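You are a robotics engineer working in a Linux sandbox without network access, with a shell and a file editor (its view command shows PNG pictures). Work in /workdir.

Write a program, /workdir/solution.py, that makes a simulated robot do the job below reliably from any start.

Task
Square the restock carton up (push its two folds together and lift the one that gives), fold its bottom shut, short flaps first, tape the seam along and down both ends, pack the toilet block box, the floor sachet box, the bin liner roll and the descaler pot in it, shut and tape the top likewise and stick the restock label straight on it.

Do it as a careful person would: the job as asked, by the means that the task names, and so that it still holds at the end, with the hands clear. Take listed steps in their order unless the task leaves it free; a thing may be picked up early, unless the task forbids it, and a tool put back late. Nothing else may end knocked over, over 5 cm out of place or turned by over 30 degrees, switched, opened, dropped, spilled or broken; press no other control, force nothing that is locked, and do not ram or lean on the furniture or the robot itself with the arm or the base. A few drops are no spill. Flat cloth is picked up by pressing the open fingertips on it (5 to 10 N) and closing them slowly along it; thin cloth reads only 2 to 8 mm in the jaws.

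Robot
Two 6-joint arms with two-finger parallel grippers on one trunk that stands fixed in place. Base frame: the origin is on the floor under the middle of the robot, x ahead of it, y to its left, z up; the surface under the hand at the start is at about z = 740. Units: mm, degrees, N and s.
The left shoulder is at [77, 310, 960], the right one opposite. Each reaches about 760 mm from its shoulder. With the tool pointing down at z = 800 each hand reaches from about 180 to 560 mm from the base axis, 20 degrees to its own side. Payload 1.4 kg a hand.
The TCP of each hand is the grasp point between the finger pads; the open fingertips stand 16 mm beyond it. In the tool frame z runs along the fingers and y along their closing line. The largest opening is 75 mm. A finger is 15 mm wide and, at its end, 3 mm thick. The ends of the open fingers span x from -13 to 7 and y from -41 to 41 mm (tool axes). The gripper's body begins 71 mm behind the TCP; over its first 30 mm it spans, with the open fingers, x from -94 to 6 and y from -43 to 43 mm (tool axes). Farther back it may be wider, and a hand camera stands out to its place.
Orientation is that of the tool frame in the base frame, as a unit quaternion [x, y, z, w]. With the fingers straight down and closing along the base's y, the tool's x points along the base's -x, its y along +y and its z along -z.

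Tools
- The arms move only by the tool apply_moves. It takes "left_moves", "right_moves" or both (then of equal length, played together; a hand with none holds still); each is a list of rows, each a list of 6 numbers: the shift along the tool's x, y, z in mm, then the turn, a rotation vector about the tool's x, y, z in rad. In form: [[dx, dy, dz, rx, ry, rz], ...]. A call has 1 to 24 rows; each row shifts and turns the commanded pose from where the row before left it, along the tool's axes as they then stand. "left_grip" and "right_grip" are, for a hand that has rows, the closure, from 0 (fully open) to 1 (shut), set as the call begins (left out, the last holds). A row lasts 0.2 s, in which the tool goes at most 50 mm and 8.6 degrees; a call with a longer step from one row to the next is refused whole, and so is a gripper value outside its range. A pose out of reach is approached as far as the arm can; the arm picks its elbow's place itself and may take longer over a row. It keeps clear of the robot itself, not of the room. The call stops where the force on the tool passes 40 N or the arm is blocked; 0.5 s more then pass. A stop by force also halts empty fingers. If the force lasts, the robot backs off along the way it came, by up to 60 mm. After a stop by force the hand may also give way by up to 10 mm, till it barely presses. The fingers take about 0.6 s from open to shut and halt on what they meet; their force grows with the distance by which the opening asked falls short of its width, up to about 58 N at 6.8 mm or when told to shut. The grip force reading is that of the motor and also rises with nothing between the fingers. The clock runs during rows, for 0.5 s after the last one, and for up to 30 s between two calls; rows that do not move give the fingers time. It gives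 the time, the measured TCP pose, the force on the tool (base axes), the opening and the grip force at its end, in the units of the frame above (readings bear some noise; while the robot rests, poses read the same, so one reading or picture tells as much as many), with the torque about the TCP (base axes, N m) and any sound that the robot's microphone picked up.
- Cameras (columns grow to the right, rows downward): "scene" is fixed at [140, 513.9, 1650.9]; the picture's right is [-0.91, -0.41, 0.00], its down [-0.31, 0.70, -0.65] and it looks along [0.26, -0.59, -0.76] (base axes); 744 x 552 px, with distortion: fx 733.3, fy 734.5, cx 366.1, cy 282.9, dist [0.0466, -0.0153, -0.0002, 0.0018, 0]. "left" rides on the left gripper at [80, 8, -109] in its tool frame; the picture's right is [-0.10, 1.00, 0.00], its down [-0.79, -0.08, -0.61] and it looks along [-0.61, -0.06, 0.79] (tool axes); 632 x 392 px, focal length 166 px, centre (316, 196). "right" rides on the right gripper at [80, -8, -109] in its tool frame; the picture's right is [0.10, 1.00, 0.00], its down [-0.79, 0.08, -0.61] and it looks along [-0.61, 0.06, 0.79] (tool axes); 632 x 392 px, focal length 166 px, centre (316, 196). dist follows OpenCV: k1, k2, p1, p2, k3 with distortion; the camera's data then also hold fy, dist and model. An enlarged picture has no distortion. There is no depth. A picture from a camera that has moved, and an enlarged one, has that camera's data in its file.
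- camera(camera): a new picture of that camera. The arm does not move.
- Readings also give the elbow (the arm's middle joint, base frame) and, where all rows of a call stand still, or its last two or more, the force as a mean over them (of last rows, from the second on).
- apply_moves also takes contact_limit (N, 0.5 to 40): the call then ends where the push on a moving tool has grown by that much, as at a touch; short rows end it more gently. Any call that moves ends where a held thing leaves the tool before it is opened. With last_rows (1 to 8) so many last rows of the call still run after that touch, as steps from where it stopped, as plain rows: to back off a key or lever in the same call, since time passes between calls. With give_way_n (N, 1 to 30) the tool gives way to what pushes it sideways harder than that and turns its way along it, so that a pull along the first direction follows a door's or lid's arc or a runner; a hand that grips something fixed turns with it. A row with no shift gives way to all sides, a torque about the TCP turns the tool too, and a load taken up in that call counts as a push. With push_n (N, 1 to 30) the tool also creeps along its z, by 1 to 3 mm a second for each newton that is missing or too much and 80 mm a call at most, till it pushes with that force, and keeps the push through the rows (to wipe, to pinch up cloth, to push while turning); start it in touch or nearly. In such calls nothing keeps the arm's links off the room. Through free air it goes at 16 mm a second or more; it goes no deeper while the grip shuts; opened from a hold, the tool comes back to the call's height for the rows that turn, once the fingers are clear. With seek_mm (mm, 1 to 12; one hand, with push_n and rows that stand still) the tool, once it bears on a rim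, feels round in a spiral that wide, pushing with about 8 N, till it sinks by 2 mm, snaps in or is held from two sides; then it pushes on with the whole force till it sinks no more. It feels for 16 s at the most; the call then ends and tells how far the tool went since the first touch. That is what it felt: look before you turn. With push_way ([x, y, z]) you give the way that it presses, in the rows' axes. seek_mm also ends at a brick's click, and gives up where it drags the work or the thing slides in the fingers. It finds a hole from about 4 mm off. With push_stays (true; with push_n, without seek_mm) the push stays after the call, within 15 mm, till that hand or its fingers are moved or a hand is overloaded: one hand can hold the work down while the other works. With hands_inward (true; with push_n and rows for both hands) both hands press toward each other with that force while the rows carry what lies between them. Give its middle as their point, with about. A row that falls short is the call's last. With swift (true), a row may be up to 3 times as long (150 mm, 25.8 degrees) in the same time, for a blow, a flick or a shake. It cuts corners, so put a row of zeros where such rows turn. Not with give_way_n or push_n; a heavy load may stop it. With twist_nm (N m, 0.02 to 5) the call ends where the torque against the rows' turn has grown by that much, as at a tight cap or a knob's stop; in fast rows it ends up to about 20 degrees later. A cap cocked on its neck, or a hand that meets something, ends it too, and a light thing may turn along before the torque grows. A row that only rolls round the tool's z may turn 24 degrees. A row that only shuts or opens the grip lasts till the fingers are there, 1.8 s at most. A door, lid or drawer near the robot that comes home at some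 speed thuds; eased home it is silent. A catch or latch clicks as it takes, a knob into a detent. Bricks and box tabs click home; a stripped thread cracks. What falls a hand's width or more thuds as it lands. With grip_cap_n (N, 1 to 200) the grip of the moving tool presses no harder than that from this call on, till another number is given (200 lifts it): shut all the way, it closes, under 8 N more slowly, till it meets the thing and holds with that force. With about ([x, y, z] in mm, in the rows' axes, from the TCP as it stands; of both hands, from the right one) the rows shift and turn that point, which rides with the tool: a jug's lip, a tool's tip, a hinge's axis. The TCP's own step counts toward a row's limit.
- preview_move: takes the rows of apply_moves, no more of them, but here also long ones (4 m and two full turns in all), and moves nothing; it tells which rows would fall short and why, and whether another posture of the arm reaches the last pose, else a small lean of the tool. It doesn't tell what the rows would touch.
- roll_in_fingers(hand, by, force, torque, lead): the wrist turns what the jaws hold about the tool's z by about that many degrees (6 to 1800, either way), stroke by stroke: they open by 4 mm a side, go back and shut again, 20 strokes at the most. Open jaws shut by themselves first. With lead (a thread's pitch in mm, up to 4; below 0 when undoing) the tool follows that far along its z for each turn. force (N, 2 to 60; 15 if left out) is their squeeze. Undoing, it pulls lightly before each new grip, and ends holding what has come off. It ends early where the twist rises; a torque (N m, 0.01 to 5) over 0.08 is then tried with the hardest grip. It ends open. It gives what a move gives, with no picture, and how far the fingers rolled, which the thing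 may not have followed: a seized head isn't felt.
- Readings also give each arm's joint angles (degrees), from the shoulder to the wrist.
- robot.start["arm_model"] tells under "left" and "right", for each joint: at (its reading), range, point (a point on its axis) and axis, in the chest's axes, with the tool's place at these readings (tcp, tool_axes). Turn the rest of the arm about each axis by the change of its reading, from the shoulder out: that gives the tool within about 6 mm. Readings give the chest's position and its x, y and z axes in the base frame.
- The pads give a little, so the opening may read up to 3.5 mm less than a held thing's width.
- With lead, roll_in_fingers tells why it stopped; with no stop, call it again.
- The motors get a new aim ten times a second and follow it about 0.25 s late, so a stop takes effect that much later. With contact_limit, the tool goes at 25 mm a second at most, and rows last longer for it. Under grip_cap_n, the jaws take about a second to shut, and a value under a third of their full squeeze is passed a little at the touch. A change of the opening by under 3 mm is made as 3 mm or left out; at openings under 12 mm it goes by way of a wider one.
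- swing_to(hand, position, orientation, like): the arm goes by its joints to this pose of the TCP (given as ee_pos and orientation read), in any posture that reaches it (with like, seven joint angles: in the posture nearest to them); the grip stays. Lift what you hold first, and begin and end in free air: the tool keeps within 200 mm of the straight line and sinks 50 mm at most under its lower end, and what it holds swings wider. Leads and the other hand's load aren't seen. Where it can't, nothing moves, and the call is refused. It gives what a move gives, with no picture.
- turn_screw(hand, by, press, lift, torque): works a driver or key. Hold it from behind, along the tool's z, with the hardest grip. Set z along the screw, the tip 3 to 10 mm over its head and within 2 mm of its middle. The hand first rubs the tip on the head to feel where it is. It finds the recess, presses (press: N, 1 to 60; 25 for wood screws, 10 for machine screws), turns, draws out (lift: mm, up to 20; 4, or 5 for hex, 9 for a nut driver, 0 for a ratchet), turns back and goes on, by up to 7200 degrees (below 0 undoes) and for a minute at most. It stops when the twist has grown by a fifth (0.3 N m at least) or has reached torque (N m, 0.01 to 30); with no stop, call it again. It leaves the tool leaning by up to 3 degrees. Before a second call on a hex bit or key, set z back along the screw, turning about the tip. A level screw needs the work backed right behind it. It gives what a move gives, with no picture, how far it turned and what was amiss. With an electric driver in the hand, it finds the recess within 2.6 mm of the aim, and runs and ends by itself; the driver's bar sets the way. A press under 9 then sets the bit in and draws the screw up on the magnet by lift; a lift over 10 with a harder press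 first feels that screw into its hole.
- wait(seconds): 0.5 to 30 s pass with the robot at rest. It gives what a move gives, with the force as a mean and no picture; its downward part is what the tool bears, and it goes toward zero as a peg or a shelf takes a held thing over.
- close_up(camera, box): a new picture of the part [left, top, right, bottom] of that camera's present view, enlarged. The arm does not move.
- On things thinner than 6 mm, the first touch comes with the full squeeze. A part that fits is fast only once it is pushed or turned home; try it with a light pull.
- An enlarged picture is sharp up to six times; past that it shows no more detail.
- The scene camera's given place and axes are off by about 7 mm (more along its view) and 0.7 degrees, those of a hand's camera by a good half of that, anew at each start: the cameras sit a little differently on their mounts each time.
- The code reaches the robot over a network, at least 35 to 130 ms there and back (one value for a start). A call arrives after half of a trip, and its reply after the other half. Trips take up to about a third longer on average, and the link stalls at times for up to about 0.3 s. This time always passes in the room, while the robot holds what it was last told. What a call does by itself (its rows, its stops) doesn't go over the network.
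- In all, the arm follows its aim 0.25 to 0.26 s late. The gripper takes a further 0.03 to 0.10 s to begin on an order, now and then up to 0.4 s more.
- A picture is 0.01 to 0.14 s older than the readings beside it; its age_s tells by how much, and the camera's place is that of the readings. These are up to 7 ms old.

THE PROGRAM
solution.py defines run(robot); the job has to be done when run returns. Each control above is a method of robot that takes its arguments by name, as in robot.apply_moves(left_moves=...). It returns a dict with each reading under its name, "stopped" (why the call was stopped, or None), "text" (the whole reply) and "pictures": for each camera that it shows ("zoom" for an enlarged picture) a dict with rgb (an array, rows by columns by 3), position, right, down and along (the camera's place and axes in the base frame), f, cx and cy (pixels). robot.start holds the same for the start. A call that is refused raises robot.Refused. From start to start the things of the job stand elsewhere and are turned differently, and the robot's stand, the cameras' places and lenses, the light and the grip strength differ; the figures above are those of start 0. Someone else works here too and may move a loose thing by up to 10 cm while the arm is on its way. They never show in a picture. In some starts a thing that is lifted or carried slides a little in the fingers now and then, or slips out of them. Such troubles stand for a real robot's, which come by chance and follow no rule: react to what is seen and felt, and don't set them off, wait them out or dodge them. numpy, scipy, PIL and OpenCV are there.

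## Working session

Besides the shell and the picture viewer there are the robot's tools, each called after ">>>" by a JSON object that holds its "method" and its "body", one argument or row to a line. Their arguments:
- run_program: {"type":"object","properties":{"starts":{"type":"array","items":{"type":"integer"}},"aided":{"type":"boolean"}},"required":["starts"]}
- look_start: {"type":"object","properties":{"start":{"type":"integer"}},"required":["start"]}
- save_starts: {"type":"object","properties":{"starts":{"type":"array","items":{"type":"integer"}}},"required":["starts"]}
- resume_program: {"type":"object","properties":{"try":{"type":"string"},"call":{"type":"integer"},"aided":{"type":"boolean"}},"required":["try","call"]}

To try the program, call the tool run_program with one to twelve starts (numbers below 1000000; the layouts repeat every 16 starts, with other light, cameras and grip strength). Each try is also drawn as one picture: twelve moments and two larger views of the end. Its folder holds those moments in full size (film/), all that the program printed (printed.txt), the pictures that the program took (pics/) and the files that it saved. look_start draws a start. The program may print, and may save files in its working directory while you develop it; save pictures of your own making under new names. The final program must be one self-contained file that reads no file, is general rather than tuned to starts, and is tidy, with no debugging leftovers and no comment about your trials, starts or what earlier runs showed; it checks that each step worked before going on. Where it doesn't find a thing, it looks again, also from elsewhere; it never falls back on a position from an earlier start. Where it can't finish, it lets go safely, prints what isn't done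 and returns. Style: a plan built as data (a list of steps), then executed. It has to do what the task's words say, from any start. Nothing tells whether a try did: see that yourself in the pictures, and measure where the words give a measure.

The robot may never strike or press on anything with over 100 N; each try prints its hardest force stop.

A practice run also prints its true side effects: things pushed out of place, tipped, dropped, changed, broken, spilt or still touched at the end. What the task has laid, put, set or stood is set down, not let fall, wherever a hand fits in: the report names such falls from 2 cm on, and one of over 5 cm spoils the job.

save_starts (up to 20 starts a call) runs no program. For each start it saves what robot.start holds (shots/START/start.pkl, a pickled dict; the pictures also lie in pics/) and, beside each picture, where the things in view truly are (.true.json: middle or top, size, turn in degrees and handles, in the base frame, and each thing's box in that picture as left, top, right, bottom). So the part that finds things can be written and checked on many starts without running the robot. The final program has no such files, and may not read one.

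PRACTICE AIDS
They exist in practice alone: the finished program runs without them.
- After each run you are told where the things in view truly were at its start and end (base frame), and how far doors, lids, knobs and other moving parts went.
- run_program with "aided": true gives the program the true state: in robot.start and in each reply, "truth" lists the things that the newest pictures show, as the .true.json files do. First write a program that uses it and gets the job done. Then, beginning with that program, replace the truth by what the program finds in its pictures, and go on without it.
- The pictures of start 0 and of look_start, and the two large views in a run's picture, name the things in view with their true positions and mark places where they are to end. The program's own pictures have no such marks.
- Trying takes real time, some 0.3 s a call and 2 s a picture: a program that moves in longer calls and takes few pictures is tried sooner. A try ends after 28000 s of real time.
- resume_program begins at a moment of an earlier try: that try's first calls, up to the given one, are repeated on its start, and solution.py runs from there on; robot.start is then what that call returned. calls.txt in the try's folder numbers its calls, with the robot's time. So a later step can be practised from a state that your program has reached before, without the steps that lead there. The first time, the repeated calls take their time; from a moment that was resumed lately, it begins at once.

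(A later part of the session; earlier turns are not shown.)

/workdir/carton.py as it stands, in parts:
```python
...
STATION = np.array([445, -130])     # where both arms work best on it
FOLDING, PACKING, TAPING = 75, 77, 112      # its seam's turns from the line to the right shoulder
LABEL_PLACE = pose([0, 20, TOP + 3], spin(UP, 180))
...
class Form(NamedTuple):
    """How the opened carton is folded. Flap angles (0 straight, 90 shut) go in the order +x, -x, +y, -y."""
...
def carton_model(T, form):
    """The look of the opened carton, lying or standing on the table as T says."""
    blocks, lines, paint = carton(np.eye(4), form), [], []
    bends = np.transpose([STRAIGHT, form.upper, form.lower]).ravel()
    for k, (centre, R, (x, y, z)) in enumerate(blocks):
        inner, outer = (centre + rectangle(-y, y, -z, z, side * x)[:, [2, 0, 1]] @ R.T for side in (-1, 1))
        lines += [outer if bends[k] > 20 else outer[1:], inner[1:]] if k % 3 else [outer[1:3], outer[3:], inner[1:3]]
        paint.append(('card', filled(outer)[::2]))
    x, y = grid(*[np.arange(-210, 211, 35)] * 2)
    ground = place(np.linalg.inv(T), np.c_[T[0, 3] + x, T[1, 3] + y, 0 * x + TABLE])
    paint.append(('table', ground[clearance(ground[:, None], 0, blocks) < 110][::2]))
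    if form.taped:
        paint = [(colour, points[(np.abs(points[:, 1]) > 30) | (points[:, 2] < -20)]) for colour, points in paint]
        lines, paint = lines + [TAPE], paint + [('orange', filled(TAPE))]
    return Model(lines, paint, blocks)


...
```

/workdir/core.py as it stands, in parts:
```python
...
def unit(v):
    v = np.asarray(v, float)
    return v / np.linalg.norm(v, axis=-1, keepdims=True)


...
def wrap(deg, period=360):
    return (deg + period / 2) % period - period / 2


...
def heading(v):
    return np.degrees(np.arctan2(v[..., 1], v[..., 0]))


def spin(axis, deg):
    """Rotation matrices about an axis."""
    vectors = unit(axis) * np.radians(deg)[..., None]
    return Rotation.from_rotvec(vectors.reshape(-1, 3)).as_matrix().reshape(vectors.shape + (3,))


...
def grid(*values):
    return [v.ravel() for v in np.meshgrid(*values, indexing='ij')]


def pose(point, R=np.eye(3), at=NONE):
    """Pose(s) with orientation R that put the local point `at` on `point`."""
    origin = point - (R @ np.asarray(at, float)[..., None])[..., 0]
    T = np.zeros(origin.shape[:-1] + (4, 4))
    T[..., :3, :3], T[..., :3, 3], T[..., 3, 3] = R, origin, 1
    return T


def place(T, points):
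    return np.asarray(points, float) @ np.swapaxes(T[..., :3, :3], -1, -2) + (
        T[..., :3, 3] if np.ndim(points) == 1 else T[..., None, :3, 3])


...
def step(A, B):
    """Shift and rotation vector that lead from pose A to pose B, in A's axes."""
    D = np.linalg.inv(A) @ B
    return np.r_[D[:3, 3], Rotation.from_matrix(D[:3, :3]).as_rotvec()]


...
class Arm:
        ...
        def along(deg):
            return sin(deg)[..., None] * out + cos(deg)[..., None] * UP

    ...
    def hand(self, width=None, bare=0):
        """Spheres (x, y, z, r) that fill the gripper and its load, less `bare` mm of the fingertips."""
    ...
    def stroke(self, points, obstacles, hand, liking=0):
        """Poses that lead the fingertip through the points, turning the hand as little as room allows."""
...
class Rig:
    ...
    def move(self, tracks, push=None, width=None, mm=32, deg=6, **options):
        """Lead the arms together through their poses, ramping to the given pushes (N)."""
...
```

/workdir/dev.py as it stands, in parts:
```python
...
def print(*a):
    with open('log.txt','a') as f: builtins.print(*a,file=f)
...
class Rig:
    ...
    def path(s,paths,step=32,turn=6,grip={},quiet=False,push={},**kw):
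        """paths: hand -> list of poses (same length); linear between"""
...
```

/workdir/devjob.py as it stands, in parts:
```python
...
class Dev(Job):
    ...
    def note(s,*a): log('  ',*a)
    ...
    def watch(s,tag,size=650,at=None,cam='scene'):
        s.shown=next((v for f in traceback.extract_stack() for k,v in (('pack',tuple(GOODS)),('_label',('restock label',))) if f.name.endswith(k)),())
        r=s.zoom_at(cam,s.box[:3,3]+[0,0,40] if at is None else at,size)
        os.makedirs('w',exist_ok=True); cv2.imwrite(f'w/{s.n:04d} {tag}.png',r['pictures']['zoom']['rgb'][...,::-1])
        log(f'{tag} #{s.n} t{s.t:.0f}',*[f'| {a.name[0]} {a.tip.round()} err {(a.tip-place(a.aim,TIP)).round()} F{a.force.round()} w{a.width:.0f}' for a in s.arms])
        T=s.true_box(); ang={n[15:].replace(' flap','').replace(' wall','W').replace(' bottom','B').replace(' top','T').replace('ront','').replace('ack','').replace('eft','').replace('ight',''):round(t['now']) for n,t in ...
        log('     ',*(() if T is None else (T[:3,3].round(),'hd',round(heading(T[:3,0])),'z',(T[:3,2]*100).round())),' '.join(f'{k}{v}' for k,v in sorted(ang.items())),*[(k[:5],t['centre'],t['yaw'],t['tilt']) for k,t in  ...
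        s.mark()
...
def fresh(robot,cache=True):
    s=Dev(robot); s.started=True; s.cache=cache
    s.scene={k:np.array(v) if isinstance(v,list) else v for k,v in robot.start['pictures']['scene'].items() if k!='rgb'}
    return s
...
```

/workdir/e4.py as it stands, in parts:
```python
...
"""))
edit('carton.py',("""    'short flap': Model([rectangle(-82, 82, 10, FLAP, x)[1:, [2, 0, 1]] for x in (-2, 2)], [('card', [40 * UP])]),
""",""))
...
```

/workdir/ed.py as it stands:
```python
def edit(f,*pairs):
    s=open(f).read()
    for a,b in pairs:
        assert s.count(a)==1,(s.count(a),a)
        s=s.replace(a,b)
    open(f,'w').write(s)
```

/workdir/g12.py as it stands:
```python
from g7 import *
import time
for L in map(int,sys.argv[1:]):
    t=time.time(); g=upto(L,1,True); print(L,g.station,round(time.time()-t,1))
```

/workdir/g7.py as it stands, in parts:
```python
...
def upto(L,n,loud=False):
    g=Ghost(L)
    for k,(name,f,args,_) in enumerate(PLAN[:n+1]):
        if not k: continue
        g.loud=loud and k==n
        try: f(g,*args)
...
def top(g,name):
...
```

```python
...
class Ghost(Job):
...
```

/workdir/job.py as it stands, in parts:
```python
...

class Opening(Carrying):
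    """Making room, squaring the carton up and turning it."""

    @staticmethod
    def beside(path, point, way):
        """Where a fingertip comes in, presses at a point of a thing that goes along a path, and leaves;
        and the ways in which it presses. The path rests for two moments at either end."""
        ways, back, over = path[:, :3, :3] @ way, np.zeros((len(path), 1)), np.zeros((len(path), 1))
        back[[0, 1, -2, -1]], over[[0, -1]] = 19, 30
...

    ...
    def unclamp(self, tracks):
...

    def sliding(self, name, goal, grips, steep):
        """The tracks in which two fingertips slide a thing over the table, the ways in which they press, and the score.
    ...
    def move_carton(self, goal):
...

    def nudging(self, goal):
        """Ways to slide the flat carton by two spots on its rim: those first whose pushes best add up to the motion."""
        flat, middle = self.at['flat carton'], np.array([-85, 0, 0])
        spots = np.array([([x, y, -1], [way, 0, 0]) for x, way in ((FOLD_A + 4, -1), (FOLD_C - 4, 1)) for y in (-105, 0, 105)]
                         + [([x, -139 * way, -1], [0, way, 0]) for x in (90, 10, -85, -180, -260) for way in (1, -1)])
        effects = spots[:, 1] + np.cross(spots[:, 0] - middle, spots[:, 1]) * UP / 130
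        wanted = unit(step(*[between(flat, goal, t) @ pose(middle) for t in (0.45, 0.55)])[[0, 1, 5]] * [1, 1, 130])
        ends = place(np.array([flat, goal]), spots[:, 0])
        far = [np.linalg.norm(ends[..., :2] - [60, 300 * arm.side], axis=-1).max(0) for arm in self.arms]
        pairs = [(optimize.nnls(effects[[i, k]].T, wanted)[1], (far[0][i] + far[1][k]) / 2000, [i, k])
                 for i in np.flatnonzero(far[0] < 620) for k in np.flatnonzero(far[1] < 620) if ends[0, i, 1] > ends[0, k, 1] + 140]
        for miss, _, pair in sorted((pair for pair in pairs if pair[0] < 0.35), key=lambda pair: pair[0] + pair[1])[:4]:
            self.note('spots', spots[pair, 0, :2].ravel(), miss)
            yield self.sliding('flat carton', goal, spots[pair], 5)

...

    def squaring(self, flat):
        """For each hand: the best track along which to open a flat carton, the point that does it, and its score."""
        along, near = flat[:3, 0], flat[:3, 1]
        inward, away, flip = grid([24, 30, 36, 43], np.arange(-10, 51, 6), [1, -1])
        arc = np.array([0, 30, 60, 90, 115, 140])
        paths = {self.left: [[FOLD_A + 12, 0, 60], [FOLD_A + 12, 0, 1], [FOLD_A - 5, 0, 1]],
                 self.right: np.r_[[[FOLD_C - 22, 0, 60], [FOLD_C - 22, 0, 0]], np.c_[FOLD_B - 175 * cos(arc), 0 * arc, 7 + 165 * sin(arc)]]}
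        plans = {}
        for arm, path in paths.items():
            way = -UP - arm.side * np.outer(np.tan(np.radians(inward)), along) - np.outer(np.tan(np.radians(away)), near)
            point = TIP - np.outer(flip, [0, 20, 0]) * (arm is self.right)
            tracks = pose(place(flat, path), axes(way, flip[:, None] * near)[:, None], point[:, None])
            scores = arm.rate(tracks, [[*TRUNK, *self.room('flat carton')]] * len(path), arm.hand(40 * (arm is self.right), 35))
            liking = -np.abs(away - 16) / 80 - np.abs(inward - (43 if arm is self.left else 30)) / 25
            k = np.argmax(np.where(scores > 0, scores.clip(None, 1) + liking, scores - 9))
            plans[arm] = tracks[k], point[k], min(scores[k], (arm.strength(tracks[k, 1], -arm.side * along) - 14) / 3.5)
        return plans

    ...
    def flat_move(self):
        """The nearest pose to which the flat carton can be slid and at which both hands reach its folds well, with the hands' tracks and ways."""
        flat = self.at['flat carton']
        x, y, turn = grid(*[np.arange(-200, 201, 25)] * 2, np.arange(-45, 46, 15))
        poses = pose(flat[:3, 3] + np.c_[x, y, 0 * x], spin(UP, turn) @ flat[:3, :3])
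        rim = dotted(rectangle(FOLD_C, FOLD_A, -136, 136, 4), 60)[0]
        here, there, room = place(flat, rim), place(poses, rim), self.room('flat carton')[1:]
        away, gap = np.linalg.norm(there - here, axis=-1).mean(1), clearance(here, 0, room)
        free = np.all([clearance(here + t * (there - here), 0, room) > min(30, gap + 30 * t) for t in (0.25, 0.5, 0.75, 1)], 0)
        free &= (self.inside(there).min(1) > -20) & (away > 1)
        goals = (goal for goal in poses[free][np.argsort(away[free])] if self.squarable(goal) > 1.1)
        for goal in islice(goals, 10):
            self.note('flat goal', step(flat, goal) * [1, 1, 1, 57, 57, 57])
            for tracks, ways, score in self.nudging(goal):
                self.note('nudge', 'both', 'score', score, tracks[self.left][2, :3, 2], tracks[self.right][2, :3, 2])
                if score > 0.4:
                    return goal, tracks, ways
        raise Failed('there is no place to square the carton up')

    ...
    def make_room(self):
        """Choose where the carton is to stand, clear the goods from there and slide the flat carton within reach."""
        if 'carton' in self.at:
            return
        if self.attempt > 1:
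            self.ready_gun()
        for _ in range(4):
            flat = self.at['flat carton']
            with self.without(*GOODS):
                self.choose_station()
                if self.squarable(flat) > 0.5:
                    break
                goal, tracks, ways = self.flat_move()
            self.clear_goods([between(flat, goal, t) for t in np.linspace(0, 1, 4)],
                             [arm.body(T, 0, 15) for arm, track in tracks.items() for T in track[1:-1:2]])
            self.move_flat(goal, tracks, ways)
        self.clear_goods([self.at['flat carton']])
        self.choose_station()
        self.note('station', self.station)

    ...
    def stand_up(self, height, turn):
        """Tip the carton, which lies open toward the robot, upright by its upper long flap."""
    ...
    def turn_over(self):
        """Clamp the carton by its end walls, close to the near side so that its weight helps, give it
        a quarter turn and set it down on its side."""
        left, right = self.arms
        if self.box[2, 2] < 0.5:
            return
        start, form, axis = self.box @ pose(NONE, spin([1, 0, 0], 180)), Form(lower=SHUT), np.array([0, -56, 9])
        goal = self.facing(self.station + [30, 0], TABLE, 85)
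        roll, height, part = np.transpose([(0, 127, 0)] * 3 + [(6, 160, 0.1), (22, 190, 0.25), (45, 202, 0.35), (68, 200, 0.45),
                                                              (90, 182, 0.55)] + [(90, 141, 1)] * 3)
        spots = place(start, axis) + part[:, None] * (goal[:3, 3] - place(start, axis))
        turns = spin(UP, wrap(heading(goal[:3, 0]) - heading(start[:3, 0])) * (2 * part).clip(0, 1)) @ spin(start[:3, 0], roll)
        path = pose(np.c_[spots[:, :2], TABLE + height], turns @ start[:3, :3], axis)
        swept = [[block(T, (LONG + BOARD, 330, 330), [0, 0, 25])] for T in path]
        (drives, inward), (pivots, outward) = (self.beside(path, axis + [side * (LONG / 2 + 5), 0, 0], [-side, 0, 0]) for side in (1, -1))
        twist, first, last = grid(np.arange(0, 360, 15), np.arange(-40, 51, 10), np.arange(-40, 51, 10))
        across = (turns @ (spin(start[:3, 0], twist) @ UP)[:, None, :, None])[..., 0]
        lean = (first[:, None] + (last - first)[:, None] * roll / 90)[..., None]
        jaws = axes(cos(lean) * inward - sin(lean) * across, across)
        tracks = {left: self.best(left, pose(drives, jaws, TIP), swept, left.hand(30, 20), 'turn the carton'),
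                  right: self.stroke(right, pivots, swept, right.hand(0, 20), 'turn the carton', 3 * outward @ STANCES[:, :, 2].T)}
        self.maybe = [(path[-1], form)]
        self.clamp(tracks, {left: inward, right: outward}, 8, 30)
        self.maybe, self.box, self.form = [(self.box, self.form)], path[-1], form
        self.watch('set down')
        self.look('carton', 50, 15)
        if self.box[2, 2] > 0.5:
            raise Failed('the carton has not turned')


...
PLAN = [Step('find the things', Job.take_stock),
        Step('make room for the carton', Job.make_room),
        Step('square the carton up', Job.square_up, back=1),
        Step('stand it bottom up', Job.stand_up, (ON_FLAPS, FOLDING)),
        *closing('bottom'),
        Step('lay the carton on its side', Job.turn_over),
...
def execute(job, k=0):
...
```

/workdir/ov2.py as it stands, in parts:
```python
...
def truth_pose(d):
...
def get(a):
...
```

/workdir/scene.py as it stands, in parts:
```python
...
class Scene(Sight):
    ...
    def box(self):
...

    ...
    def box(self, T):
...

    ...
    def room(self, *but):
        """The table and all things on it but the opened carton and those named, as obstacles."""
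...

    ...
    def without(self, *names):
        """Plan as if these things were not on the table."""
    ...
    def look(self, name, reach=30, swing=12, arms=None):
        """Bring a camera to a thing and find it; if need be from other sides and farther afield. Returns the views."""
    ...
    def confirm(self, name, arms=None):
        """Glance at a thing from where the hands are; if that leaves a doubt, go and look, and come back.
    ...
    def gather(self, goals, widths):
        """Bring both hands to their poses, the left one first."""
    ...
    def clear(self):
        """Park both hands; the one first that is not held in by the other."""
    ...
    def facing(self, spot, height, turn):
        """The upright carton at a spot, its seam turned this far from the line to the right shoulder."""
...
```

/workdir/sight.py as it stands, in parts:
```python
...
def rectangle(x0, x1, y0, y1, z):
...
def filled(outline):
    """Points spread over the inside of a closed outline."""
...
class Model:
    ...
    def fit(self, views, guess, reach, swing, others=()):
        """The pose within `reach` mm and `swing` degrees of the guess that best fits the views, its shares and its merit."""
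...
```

```bash
cd /workdir && cat > g13.py <<'EOF'
from g7 import *
import cv2
ims=[]
for L in (1,5,10):
    g=Ghost(L); flat=g.at['flat carton']; im=top(g,'v/t.png'); P=lambda p:(int(450-p[1]*.6),int(650-p[0]*.6))
    print(L,flat[:3,3],heading(flat[:3,0]))
    spots = np.array([([x, y, -1], [way, 0, 0]) for x, way in ((FOLD_A + 4, -1), (FOLD_C - 4, 1)) for y in (-105, 0, 105)]
                         + [([x, -139 * way, -1], [0, way, 0]) for x in (90, 10, -85, -180, -260) for way in (1, -1)])
    with g.without(*GOODS):
      for p,w in spots:
        sc=[]
        for arm in g.arms:
            pts,ways=g.beside(np.array([flat]*6),p,w)
            bite = ways @ STANCES[:, :, 2].T + 0.35 * (ways @ STANCES[:, :, 0].T).clip(None, 0)
            tr,s=arm.stroke(pts[:3],[[*TRUNK,*g.room('flat carton')]]*3,arm.hand(0,20),(4*unit(ways-5*UP)@STANCES[:,:,2].T-1e5*(bite<-.1))[:3]); sc.append(s)
        cv2.putText(im,'%.0f/%.0f'%tuple(np.clip(sc,0,.9)*10),tuple(np.add(P(place(flat,p)),(-12,4)).tolist()),0,.4,(0,0,255),1)
    for c,R,h in TRUNK:
        cv2.rectangle(im,P(c-h),P(c+h),(200,0,200),1)
    ims.append(im[150:,150:])
cv2.imwrite('v/a.png',np.hstack(ims))
EOF
OMP_NUM_THREADS=1 python3 g13.py
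```

```text
1 [495.6 -75.6 742. ] 119.29968845391426
5 [ 326.2 -170.2  742. ] 34.728191228531045
10 [ 453.6 -286.   742. ] 107.29127075171786
```

View /workdir/v/a.png

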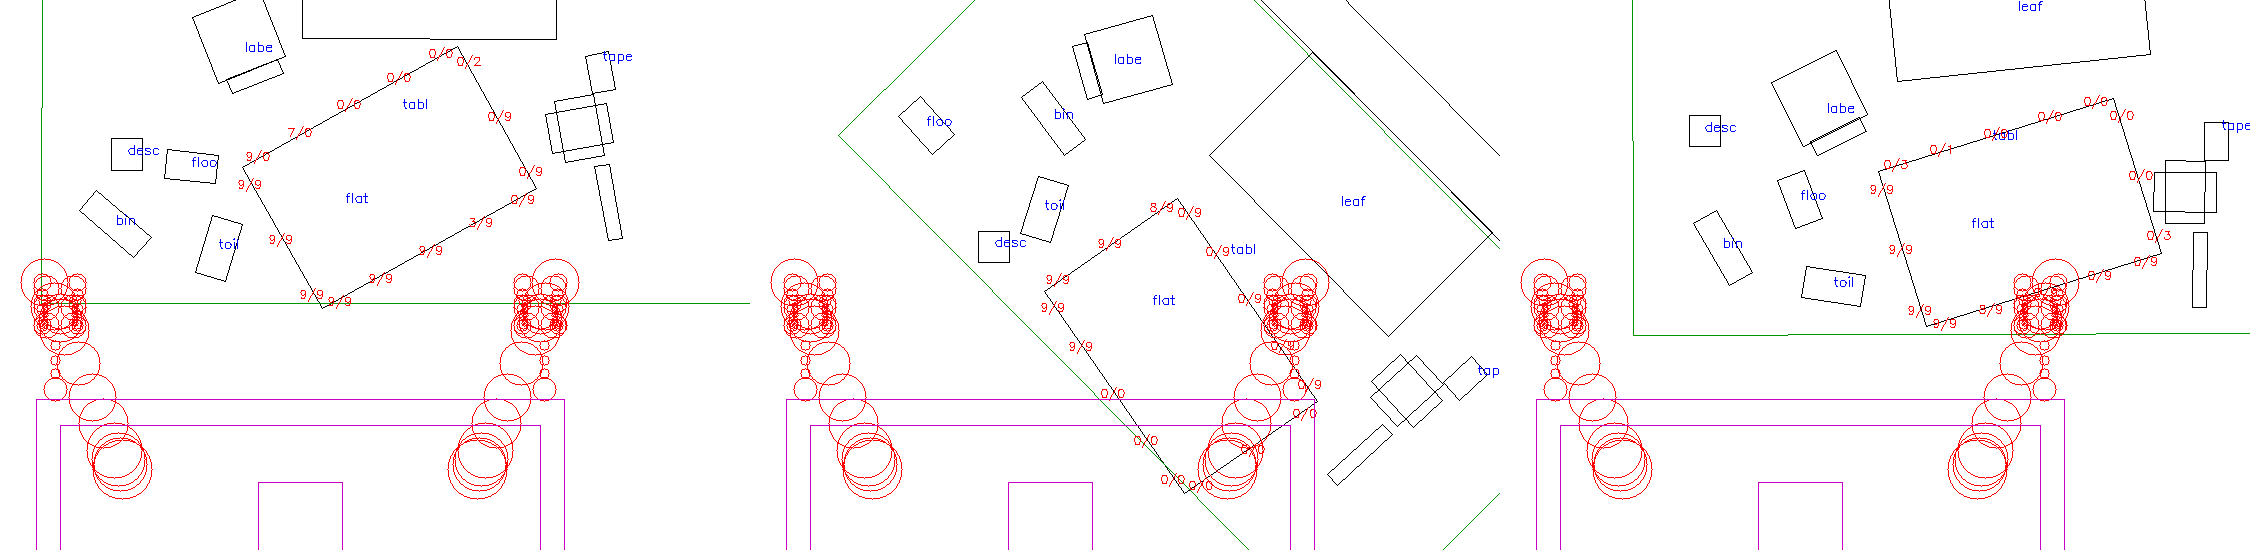

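```bash
cd /workdir && cp job.py job_v4.py && cat > e5.py <<'EOF'
from ed import edit
s=open('job.py').read()
a=s.index("    def nudging(self"); b=s.index("    def squaring(self, flat):")
s=s[:a]+'''    def dragging(self, goal):
        """Ways to slide the flat carton by two spots on its top, the handiest first."""
        x, y = grid(np.arange(100, -261, -60), [-100, -30, 30, 100])
        spots = np.c_[x, y, 0 * x + 8]
        ends = place(np.array([self.at['flat carton'], goal]), spots)
        strain = [np.abs(np.linalg.norm(ends[..., :2] - [60, 300 * arm.side], axis=-1) - 360).max(0) ** 2 / 1e4
                  + (260 - ends[..., 0].min(0)).clip(0) / 20 + np.abs(y) / 200 for arm in self.arms]
        costs = strain[0][:, None] + strain[1] + np.abs(ends[0, :, None, 1] - ends[0, :, 1] - 280) / 40
        for pair in np.transpose(np.unravel_index(np.argsort(costs, axis=None)[:3], costs.shape)):
            self.note('spots', spots[pair, :2].ravel())
            yield self.sliding('flat carton', goal, [(spot, -UP) for spot in spots[pair]], 0)

    def move_flat(self, goal, tracks):
        """Press two fingertips on the flat carton and draw it along."""
        self.gather([track[0] for track in tracks.values()], (0, 0))
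        self.confirm('flat carton')
        self.move({arm: track[1:3] for arm, track in tracks.items()}, mm=9)
        self.move({arm: track[2] for arm, track in tracks.items()}, dict.fromkeys(tracks, -5 * UP))
        self.watch('pressed', 650, goal[:3, 3])
        ways = {arm: np.diff(place(track[2:-2], TIP), axis=0) for arm, track in tracks.items()}
        self.move({arm: track[3:-2] for arm, track in tracks.items()},
                  {arm: 2.2 * way / np.linalg.norm(way, axis=1, keepdims=True).clip(4) - 5 * UP for arm, way in ways.items()}, mm=9, deg=4)
        self.watch('drawn', 650, goal[:3, 3])
        self.unclamp(tracks)
        self.at['flat carton'] = goal
        self.look('flat carton', 60, 25)

'''+s[b:]
open('job.py','w').write(s)
edit('job.py',
("for tracks, ways, score in self.nudging(goal):","for tracks, _, score in self.dragging(goal):"),
("return goal, tracks, ways","return goal, tracks"),
("goal, tracks, ways = self.flat_move()","goal, tracks = self.flat_move()"),
("self.move_flat(goal, tracks, ways)","self.move_flat(goal, tracks)"),
("with the hands' tracks and ways.","and the hands' tracks."))
EOF
python3 e5.py; export OMP_NUM_THREADS=1; (python3 g12.py 1 10 > v/g1.txt 2>&1 & (python3 g12.py 5)  > v/g2.txt 2>&1; wait); cat v/g1.txt v/g2.txt | cut -c1-150
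```

```text
   flat goal [ 34.    9.6   0.    0.    0.  -14.9]
   spots [ 100  -30 -140  100]
   nudge both score 1.2939678841265978 [ 0.  0. -1.] [ 0.  0. -1.]
   carry toilet block box score 0.4306665934373586 right [ 395. -455.] 40
   station [ 470. -130.]
1 [ 470. -130.] 1.8
   flat goal [ 79.    1.6   0.    0.    0.  -14.9]
   spots [ 100  100 -200  100]
   nudge both score 1.5611071045182427 [ 0.2 -0.3 -0.9] [ 0.  0. -1.]
   carry toilet block box score 0.9424570946355458 left [350. 220.] 40
   carry floor sachet box score 0.749626627844377 right [530.  85.] 20
   station [ 420. -140.]
10 [ 420. -140.] 2.1
   flat goal [153.4  45.8   0.    0.    0.   29.8]
   spots [ 100  100  -80 -100]
   nudge both score 1.5928030061269483 [ 0.  0. -1.] [ 0.  0. -1.]
   carry toilet block box score 0.8871733292864092 right [ -55. -545.] 160
   carry bin liner roll score 0.34893688348886653 right [  80. -725.] 0
   carry descaler pot score 0.3877779930814001 right [ 305. -455.] 0
   station [ 440. -130.]
5 [ 440. -130.] 5.5
```

```bash
cd /workdir && cat > e5.py <<'EOF'
from ed import edit
edit('job.py',
("""        start, form, axis = self.box @ pose(NONE, spin([1, 0, 0], 180)), Form(lower=SHUT), np.array([0, -56, 9])
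        goal = self.facing(self.station + [30, 0], TABLE, 85)
""","""        goal = self.facing(np.array([TURN_X, self.station[1]]), self.box[2, 3], TURNING)
        if np.linalg.norm(step(goal, self.box) * [1, 1, 0, 0, 0, 200]) > 50:
            self.move_carton(goal)
        start, form, axis = self.box @ pose(NONE, spin([1, 0, 0], 180)), Form(lower=SHUT), np.array([0, -50, 9])
"""),
("""        turns = spin(UP, wrap(heading(goal[:3, 0]) - heading(start[:3, 0])) * (2 * part).clip(0, 1)) @ spin(start[:3, 0], roll)
""","""        turns = spin(start[:3, 0], roll)
"""),
("{left: inward, right: outward}, 8, 30)","{left: inward, right: outward}, 10, 30)"),
("(0, 127, 0)] * 3 + [(6, 160, 0.1), (22, 190, 0.25), (45, 202, 0.35), (68, 200, 0.45),","(0, 127, 0)] * 3 + [(6, 160, 0.1), (22, 194, 0.25), (45, 206, 0.35), (68, 198, 0.45),"),
("(90, 182, 0.55)] + [(90, 141, 1)] * 3)","(90, 176, 0.55)] + [(90, 135, 1)] * 3)"),
("class Opening(Carrying):","TURN_X, TURNING = 480, 80\n\n\nclass Opening(Carrying):"))
EOF
python3 e5.py; cat > g14.py <<'EOF'
from g7 import *
import job,time
L=int(sys.argv[1]); g0=upto(L,11); at=dict(g0.at); f=g0.form; print(g0.station,g0.box[:3,3],heading(g0.box[:3,0]))
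def note(*a):
    if 'score' in [x for x in a if isinstance(x,str)]: print('   ',a[0][:5],a[1],*[np.round(x,2) for x in a[3:] if not isinstance(x,str)],end='')
g0.note=note
for job.TURN_X in (440,470,500):
  for job.TURNING in (70,80,90):
    g0.at=dict(at); g0.form=f; g0.maybe=[]; print(job.TURN_X,job.TURNING,end='')
    try: g0.clear(); g0.turn_over(); g0.stand_up(UPRIGHT,PACKING)
    except Failed as x: print('FAILED',x,end='')
    print()
EOF
export OMP_NUM_THREADS=1; (python3 g14.py 0 > v/g1.txt 2>&1 & (python3 g14.py 9)  > v/g2.txt 2>&1; wait); cat v/g1.txt v/g2.txt | cut -c1-250
```

```text
[ 440. -130.] [ 440. -130.  876.] 136.10223450116115
440 70    shove both 0.57 [ 0.5 -0.7 -0.5] [ 0.1  0.9 -0.5]    turn  left 0.89 13.0 [ 0.3 -0.9 -0.2]    turn  right 1.13 [ 0.3  0.9 -0.3] [ 0.3  0.9 -0.3]    stand right 1.57 70 [ 0.7  0.1 -0.7]
440 80    shove both 0.57 [ 0.5 -0.7 -0.5] [ 0.1  0.9 -0.5]    turn  left 1.01 21.0 [ 0.4 -0.9 -0.3]    turn  right 1.1 [ 0.3  0.9 -0.3] [ 0.3  0.9 -0.3]    stand right 1.57 70 [ 0.7  0.2 -0.7]
440 90    shove both 0.57 [ 0.5 -0.7 -0.5] [ 0.1  0.9 -0.5]    turn  left 1.01 20.0 [ 0.5 -0.8 -0.3]    turn  right 1.06 [ 0.3  0.9 -0.3] [ 0.3  0.9 -0.3]    stand right 1.57 70 [ 0.6  0.3 -0.7]
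470 70    shove both 0.57 [ 0.5 -0.7 -0.5] [ 0.1  0.9 -0.5]    turn  left 0.95 14.0 [ 0.2 -0.9 -0.3]    turn  right 1.1 [ 0.3  0.9 -0.3] [ 0.3  0.9 -0.3]    stand right 1.57 70 [ 0.7  0.  -0.7]
470 80    shove both 0.57 [ 0.5 -0.7 -0.5] [ 0.1  0.9 -0.5]    turn  left 1.01 18.0 [ 0.4 -0.9 -0.2]    turn  right 1.08 [ 0.3  0.9 -0.3] [ 0.3  0.9 -0.3]    stand right 1.57 70 [ 0.7  0.2 -0.7]
470 90    shove both 0.57 [ 0.5 -0.7 -0.5] [ 0.1  0.9 -0.5]    turn  left 1.01 16.0 [ 0.5 -0.8 -0.3]    turn  right 1.07 [ 0.3  0.9 -0.3] [ 0.3  0.9 -0.3]    stand right 1.57 70 [ 0.7  0.3 -0.7]
500 70    shove both 0.57 [ 0.5 -0.7 -0.5] [ 0.1  0.9 -0.5]    turn  left 1.01 16.0 [ 0.3 -0.9 -0.2]    turn  right 1.08 [ 0.3  0.9 -0.3] [ 0.3  0.9 -0.3]    stand right 1.57 70 [ 0.7  0.  -0.7]
500 80    shove both 0.54 [ 0.5 -0.7 -0.5] [-0.1  0.7 -0.7]    turn  left 1.01 15.0 [ 0.3 -0.9 -0.2]    turn  right 1.07 [ 0.3  0.9 -0.3] [ 0.3  0.9 -0.3]    stand right 1.57 70 [ 0.7  0.1 -0.7]
500 90    shove both 0.54 [ 0.5 -0.7 -0.5] [-0.1  0.7 -0.7]    turn  left 1.01 18.0 [ 0.6 -0.8 -0.2]    turn  right 1.06 [ 0.3  0.9 -0.3] [ 0.3  0.9 -0.3]    stand right 1.57 70 [ 0.7  0.3 -0.7]
[ 470. -130.] [ 470. -130.  876.] 134.52056560289688
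440 70    shove both 0.52 [ 0.5 -0.7 -0.5] [ 0.1  0.9 -0.5]    turn  left 0.89 13.0 [ 0.3 -0.9 -0.2]    turn  right 1.13 [ 0.3  0.9 -0.3] [ 0.3  0.9 -0.3]    stand right 1.57 70 [ 0.7  0.1 -0.7]
440 80    shove both 0.56 [ 0.5 -0.7 -0.5] [ 0.1  0.9 -0.5]    turn  left 1.01 21.0 [ 0.4 -0.9 -0.3]    turn  right 1.1 [ 0.3  0.9 -0.3] [ 0.3  0.9 -0.3]    stand right 1.57 70 [ 0.7  0.2 -0.7]
440 90    shove both 0.56 [ 0.5 -0.7 -0.5] [ 0.1  0.9 -0.5]    turn  left 1.01 20.0 [ 0.5 -0.8 -0.3]    turn  right 1.06 [ 0.3  0.9 -0.3] [ 0.3  0.9 -0.3]    stand right 1.57 70 [ 0.6  0.3 -0.7]
470 70    shove both 0.52 [ 0.5 -0.7 -0.5] [ 0.1  0.9 -0.5]    turn  left 0.95 14.0 [ 0.2 -0.9 -0.3]    turn  right 1.1 [ 0.3  0.9 -0.3] [ 0.3  0.9 -0.3]    stand right 1.57 70 [ 0.7  0.  -0.7]
470 80    shove both 0.56 [ 0.5 -0.7 -0.5] [ 0.1  0.9 -0.5]    turn  left 1.01 18.0 [ 0.4 -0.9 -0.2]    turn  right 1.08 [ 0.3  0.9 -0.3] [ 0.3  0.9 -0.3]    stand right 1.57 70 [ 0.7  0.2 -0.7]
470 90    shove both 0.56 [ 0.5 -0.7 -0.5] [ 0.1  0.9 -0.5]    turn  left 1.01 16.0 [ 0.5 -0.8 -0.3]    turn  right 1.07 [ 0.3  0.9 -0.3] [ 0.3  0.9 -0.3]    stand right 1.57 70 [ 0.7  0.3 -0.7]
500 70    shove both 0.52 [ 0.5 -0.7 -0.5] [ 0.1  0.9 -0.5]    turn  left 1.01 16.0 [ 0.3 -0.9 -0.2]    turn  right 1.08 [ 0.3  0.9 -0.3] [ 0.3  0.9 -0.3]    stand right 1.57 70 [ 0.7  0.  -0.7]
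500 80    shove both 0.52 [ 0.5 -0.7 -0.5] [ 0.1  0.9 -0.5]    turn  left 1.01 15.0 [ 0.3 -0.9 -0.2]    turn  right 1.07 [ 0.3  0.9 -0.3] [ 0.3  0.9 -0.3]    stand right 1.57 70 [ 0.7  0.1 -0.7]
500 90    shove both 0.52 [ 0.5 -0.7 -0.5] [ 0.1  0.9 -0.5]    turn  left 1.01 18.0 [ 0.6 -0.8 -0.2]    turn  right 1.06 [ 0.3  0.9 -0.3] [ 0.3  0.9 -0.3]    stand right 1.57 70 [ 0.7  0.3 -0.7]
```

```bash
cd /workdir && python3 - <<'EOF'
from ed import edit
edit('job.py',("TURN_X, TURNING = 480, 80\n\n\n",""),("np.array([TURN_X, self.station[1]]), self.box[2, 3], TURNING)","self.station + [30, 0], self.box[2, 3], TURNING)"))
edit('carton.py',("FOLDING, PACKING, TAPING = 75, 77, 112 ","FOLDING, TAPING, TURNING, PACKING = 75, 112, 80, 77 "))
EOF
for s in 14 9; do awk '/##### 13/,/##### 18/' runs/062_start$s/log.txt | grep -E "see |#####|pack " | cut -c1-150; done; cat ov2.py
```

```text
##### 13 pack the toilet block box t 492.9 call 238 cpu 21 real 1273
   pack toilet block box score 1.06 right
  see 19 toilet block box 1 [ 257. -322.  760.] 99 [72. 64.] ERR [-1. -2.  0.] 0.2
  see 20 carton 1 [ 441. -136.  793.] 102 [ 0. 14.] ERR [ 8. -0.  1.] 0.6
  see 21 carton 1 [ 439. -137.  793.] 101 [65. 25.] ERR [ 7. -1.  1.] 0.4
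PRINT Could not pack the toilet block box: the robot stopped: stopped in row 3 (right hand): the held thing left the tool; the commanded pose is now t
  see 22 carton 1 [ 438. -137.  793.] 104 [67. 32.] ERR [ 6. -1.  1.] 2.4
##### 13 pack the toilet block box t 548.7 call 268 cpu 24 real 1387
##### 14 pack the floor sachet box t 548.7 call 268 cpu 24 real 1387
   pack floor sachet box score 0.82 left
  see 23 floor sachet box 1 [438. 176. 758.] 60 [76. 59.] ERR [-0. -1.  0.] 0.2
  see 24 carton 2 [ 440. -135.  793.] 101 [57. 29.] ERR [8. 1. 1.] -0.1
PRINT Could not pack the floor sachet box: the robot stopped: stopped in row 3 (left hand): the held thing left the tool; the commanded pose is now th
  see 25 carton 1 [ 442. -138.  793.] 105 [72. 31.] ERR [ 5. -2.  1.] 2.0
##### 14 pack the floor sachet box t 604.0 call 298 cpu 27 real 1501
##### 15 pack the bin liner roll t 604.0 call 298 cpu 27 real 1501
  see 26 bin liner roll 1 [521. 315. 758.] -169 [76. 51.] ERR [ 3. -2.  0.] -0.4
   pack bin liner roll score 0.6 right
  see 27 bin liner roll 1 [302. 139. 758.] 80 [74. 46.] ERR [-1.  5.  0.] 0.5
  see 28 carton 1 [ 421. -143.  793.] 104 [48. 17.] ERR [-15.  -7.   0.] 0.7
  see 29 carton 1 [ 438. -140.  793.] 105 [62. 28.] ERR [ 1. -4.  1.] 2.4
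##### 16 pack the descaler pot t 666.8 call 333 cpu 31 real 1631
   pack descaler pot score 0.85 left
  see 30 descaler pot 1 [268. 241. 760.] -4 [80. 64.] ERR [-1. -6.  0.] -78.7
  see 31 carton 2 [ 448. -135.  793.] 102 [73. 26.] ERR [11.  0.  1.] -0.6
  see 32 descaler pot 2 [ 445. -206.  760.] -4 [89. 40.] ERR [  5. -11.  -8.] -67.1
##### 17 lay the tape gun ready t 716.8 call 358 cpu 35 real 1740
##### 18 fold the short top flaps in t 716.8 call 358 cpu 35 real 1740
##### 13 pack the toilet block box t 466.4 call 240 cpu 20 real 1260
   pack toilet block box score 1.06 right
  see 20 toilet block box 1 [395. 182. 760.] 61 [78. 69.] ERR [1. 3. 0.] -0.4
  see 21 carton 1 [ 463. -140.  793.] 99 [ 0. 24.] ERR [ 2. -1.  0.] -1.2
  see 22 carton 1 [ 459. -140.  793.] 99 [55. 31.] ERR [-1. -1.  0.] -0.9
PRINT Could not pack the toilet block box: the robot stopped: stopped in row 3 (right hand): the held thing left the tool; the commanded pose is now t
  see 23 carton 1 [ 460. -135.  793.] 100 [57. 37.] ERR [0. 5. 1.] 0.2
##### 13 pack the toilet block box t 513.6 call 268 cpu 23 real 1364
##### 14 pack the floor sachet box t 513.6 call 268 cpu 23 real 1364
   pack floor sachet box score 0.82 left
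  see 24 floor sachet box 1 [618. 219. 758.] 160 [76. 61.] ERR [ 2. -6.  0.] -1.0
  see 25 carton 2 [ 454. -141.  793.] 100 [66. 40.] ERR [-6. -2.  1.] 0.3
##### 15 pack the bin liner roll t 548.8 call 288 cpu 25 real 1449
  see 26 bin liner roll 1 [509. 160. 758.] -146 [74. 50.] ERR [ 1. -1.  0.] -0.8
   pack bin liner roll score 0.59 right
  see 27 bin liner roll 1 [398.  94. 758.] 42 [73. 49.] ERR [2. 5. 0.] 0.6
  see 28 carton 1 [ 462. -141.  793.] 99 [11. 23.] ERR [ 2. -3.  0.] -0.7
  see 29 carton 1 [ 458. -138.  793.] 100 [49. 23.] ERR [-2.  1.  1.] -0.4
PRINT Could not pack the bin liner roll: something is in the way of the bin liner roll.
  see 30 carton 1 [ 458. -138.  793.] 100 [54. 35.] ERR [-2.  2.  1.] -0.2
##### 15 pack the bin liner roll t 643.1 call 338 cpu 29 real 1647
   pack bin liner roll score 0.66 right
  see 31 bin liner roll 1 [400.  92. 758.] 42 [71. 51.] ERR [5. 2. 0.] 0.1
  see 32 carton 1 [ 464. -138.  793.] 101 [16. 22.] ERR [ 3. -0.  0.] 0.1
  see 33 carton 1 [ 460. -139.  793.] 99 [50. 33.] ERR [-0.  0.  0.] -1.2
PRINT Could not pack the bin liner roll: something is in the way of the bin liner roll.
  see 34 carton 1 [ 458. -137.  793.] 100 [57. 34.] ERR [-1.  2.  1.] -0.6
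##### 15 pack the bin liner roll t 703.1 call 372 cpu 33 real 1782
   pack bin liner roll score 0.66 right
  see 35 bin liner roll 1 [400.  92. 758.] 42 [71. 52.] ERR [4. 3. 0.] -0.2
  see 36 carton 1 [ 462. -141.  793.] 99 [ 0. 27.] ERR [ 2. -3.  0.] -1.4
  see 37 carton 1 [ 459. -139.  793.] 99 [46. 31.] ERR [-1.  0.  0.] -1.1
PRINT Could not pack the bin liner roll: something is in the way of the bin liner roll.
  see 38 carton 1 [ 458. -138.  793.] 100 [53. 34.] ERR [-2.  1.  1.] -0.3
##### 15 pack the bin liner roll t 760.7 call 405 cpu 36 real 1912
   pack bin liner roll score 0.66 right
  see 39 bin liner roll 1 [399.  92. 758.] 42 [71. 51.] ERR [4. 2. 0.] 0.1
  see 40 carton 1 [ 462. -141.  793.] 99 [ 0. 27.] ERR [ 2. -3.  0.] -1.5
  see 41 carton 1 [ 459. -138.  793.] 99 [56. 33.] ERR [-1.  0.  0.] -1.2
PRINT Could not pack the bin liner roll: something is in the way of the bin liner roll.
  see 42 carton 1 [ 458. -138.  793.] 100 [50. 35.] ERR [-2.  1.  1.] -0.4
##### 15 pack the bin liner roll t 819.9 call 439 cpu 41 real 2023
   pack bin liner roll score 0.66 right
  see 43 bin liner roll 1 [402.  92. 758.] 42 [73. 51.] ERR [6. 3. 0.] -0.1
  see 44 carton 1 [ 462. -141.  793.] 99 [ 0. 27.] ERR [ 1. -3.  0.] -1.5
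  see 45 carton 1 [ 460. -139.  793.] 99 [52. 32.] ERR [0. 0. 0.] -1.0
PRINT Could not pack the bin liner roll: something is in the way of the bin liner roll.
"""ov2.py RUN:n ...: overlay of saved sightings (cyan fit, red truth)"""
from devjob import *
from vis import mont
def truth_pose(d):
    T,Q=d['T'],d['Q']
    if Q is None or d['name']!='carton': return Q
    c=[Q@pose(NONE,R) for R in [np.eye(3),spin(UP,180),spin([1,0,0],180),spin([0,1,0],180)]]
    return max(c,key=lambda P:np.trace(P[:3,:3].T@d['guess'][:3,:3]))
def true_form(d):
    return d['form']
def overlay(d,full=0):
    ims=[]
    m=carton_model(d['guess'],d['form']) if d['name']=='carton' else MODELS[d['name']]
    for v in d['views'][:2]:
        im=v.rgb.copy()
        for T,c in((d['T'],(0,255,255)),(truth_pose(d),(255,0,0))):
            if T is None: continue
            vis=~hidden(place(np.linalg.inv(T),v.T[:3,3]),m.edges,m.blocks)
            for p in v.pixels(m.edges[vis],T): cv2.circle(im,(int(p[0]),int(p[1])),1,c,-1)
        im[v.open==0]//=2
        ims+=[im]+[np.uint8(np.linalg.norm(v.edges,axis=-1).clip(0,1)*255)[...,None].repeat(3,-1)]*full
    return ims
def get(a):
    r,n=a.split(':'); r=r if '_' in r else sorted(x for x in os.listdir('runs') if x.endswith('_start'+r))[-1]
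    return pickle.load(open(f'runs/{r}/see/{n}.pkl','rb'))
if __name__=='__main__':
    ims=[]
    for a in sys.argv[1:]: ims+=overlay(get(a),int(os.environ.get('E',0)))
    mont(ims,int(os.environ.get('C',2)),'v/a.png',float(os.environ.get('S',1)))
```

```bash
cd /workdir && cat > solution.py <<'EOF'
import os,sys; os.environ['OMP_NUM_THREADS']=os.environ['OPENBLAS_NUM_THREADS']='1'; sys.path.insert(0,'/workdir')
from devjob import *
cv2.setNumThreads(1)
@guard
def run(robot):
    j=fresh(robot); j.most=2; del PLAN[8:]; execute(j,0)
EOF
C=3 S=.8 python3 ov2.py 062_start14:20 062_start14:24 062_start14:28 062_start9:21 062_start9:28
```

```text
(no output)
```

View /workdir/v/a.png

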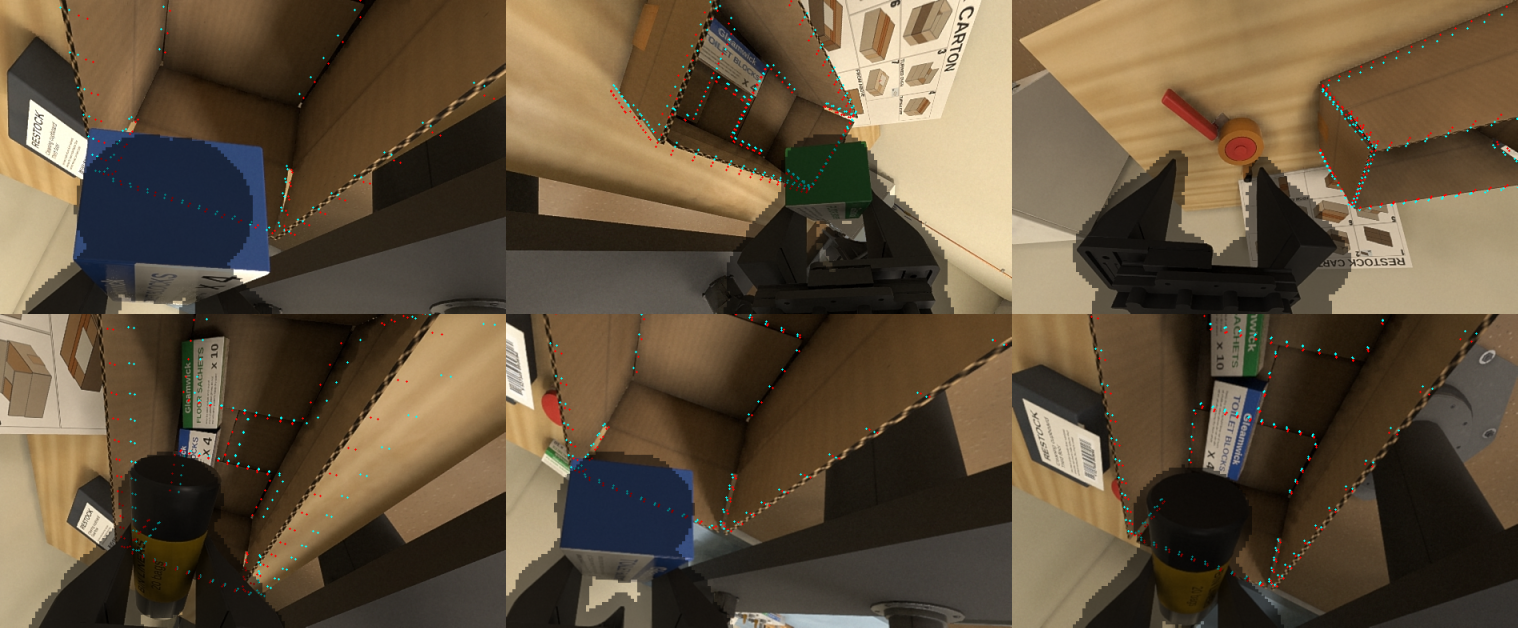

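```bash
cd /workdir && python3 - <<'EOF'
from ed import edit
edit('carton.py',("        paint.append(('card', filled(outer)[::2]))\n","        paint += [('card', filled(face)[::2]) for face in ((outer, inner) if k % 3 == 1 else (outer,))]\n"))
EOF
cat > t3.py <<'EOF'
from ov2 import *
for a in sys.argv[1:]:
    d=get(a); T,sh,m=carton_model(d['guess'],d['form']).fit(d['views'],d['guess'],14,6,[]); Q=truth_pose(d)
    print(a,(sh*100).round(),(T-Q)[:3,3].round())
EOF
OMP_NUM_THREADS=1 python3 t3.py 062_start14:{18,20,21,24,28,31} 062_start9:{19,21,28,32,36}
```

```text
062_start14:18 [60. 27.] [7. 5. 1.]
062_start14:20 [34. 11.] [9. 8. 1.]
062_start14:21 [48. 27.] [7. 1. 1.]
062_start14:24 [54. 29.] [8. 1. 1.]
062_start14:28 [35. 13.] [ 9. -0.  0.]
062_start14:31 [55. 27.] [8. 1. 1.]
062_start9:19 [64. 32.] [-4.  1.  1.]
062_start9:21 [42. 24.] [ 2. -1.  0.]
062_start9:28 [44. 23.] [ 2. -2.  0.]
062_start9:32 [50. 22.] [ 3. -0.  0.]
062_start9:36 [51. 27.] [ 2. -3.  0.]
```

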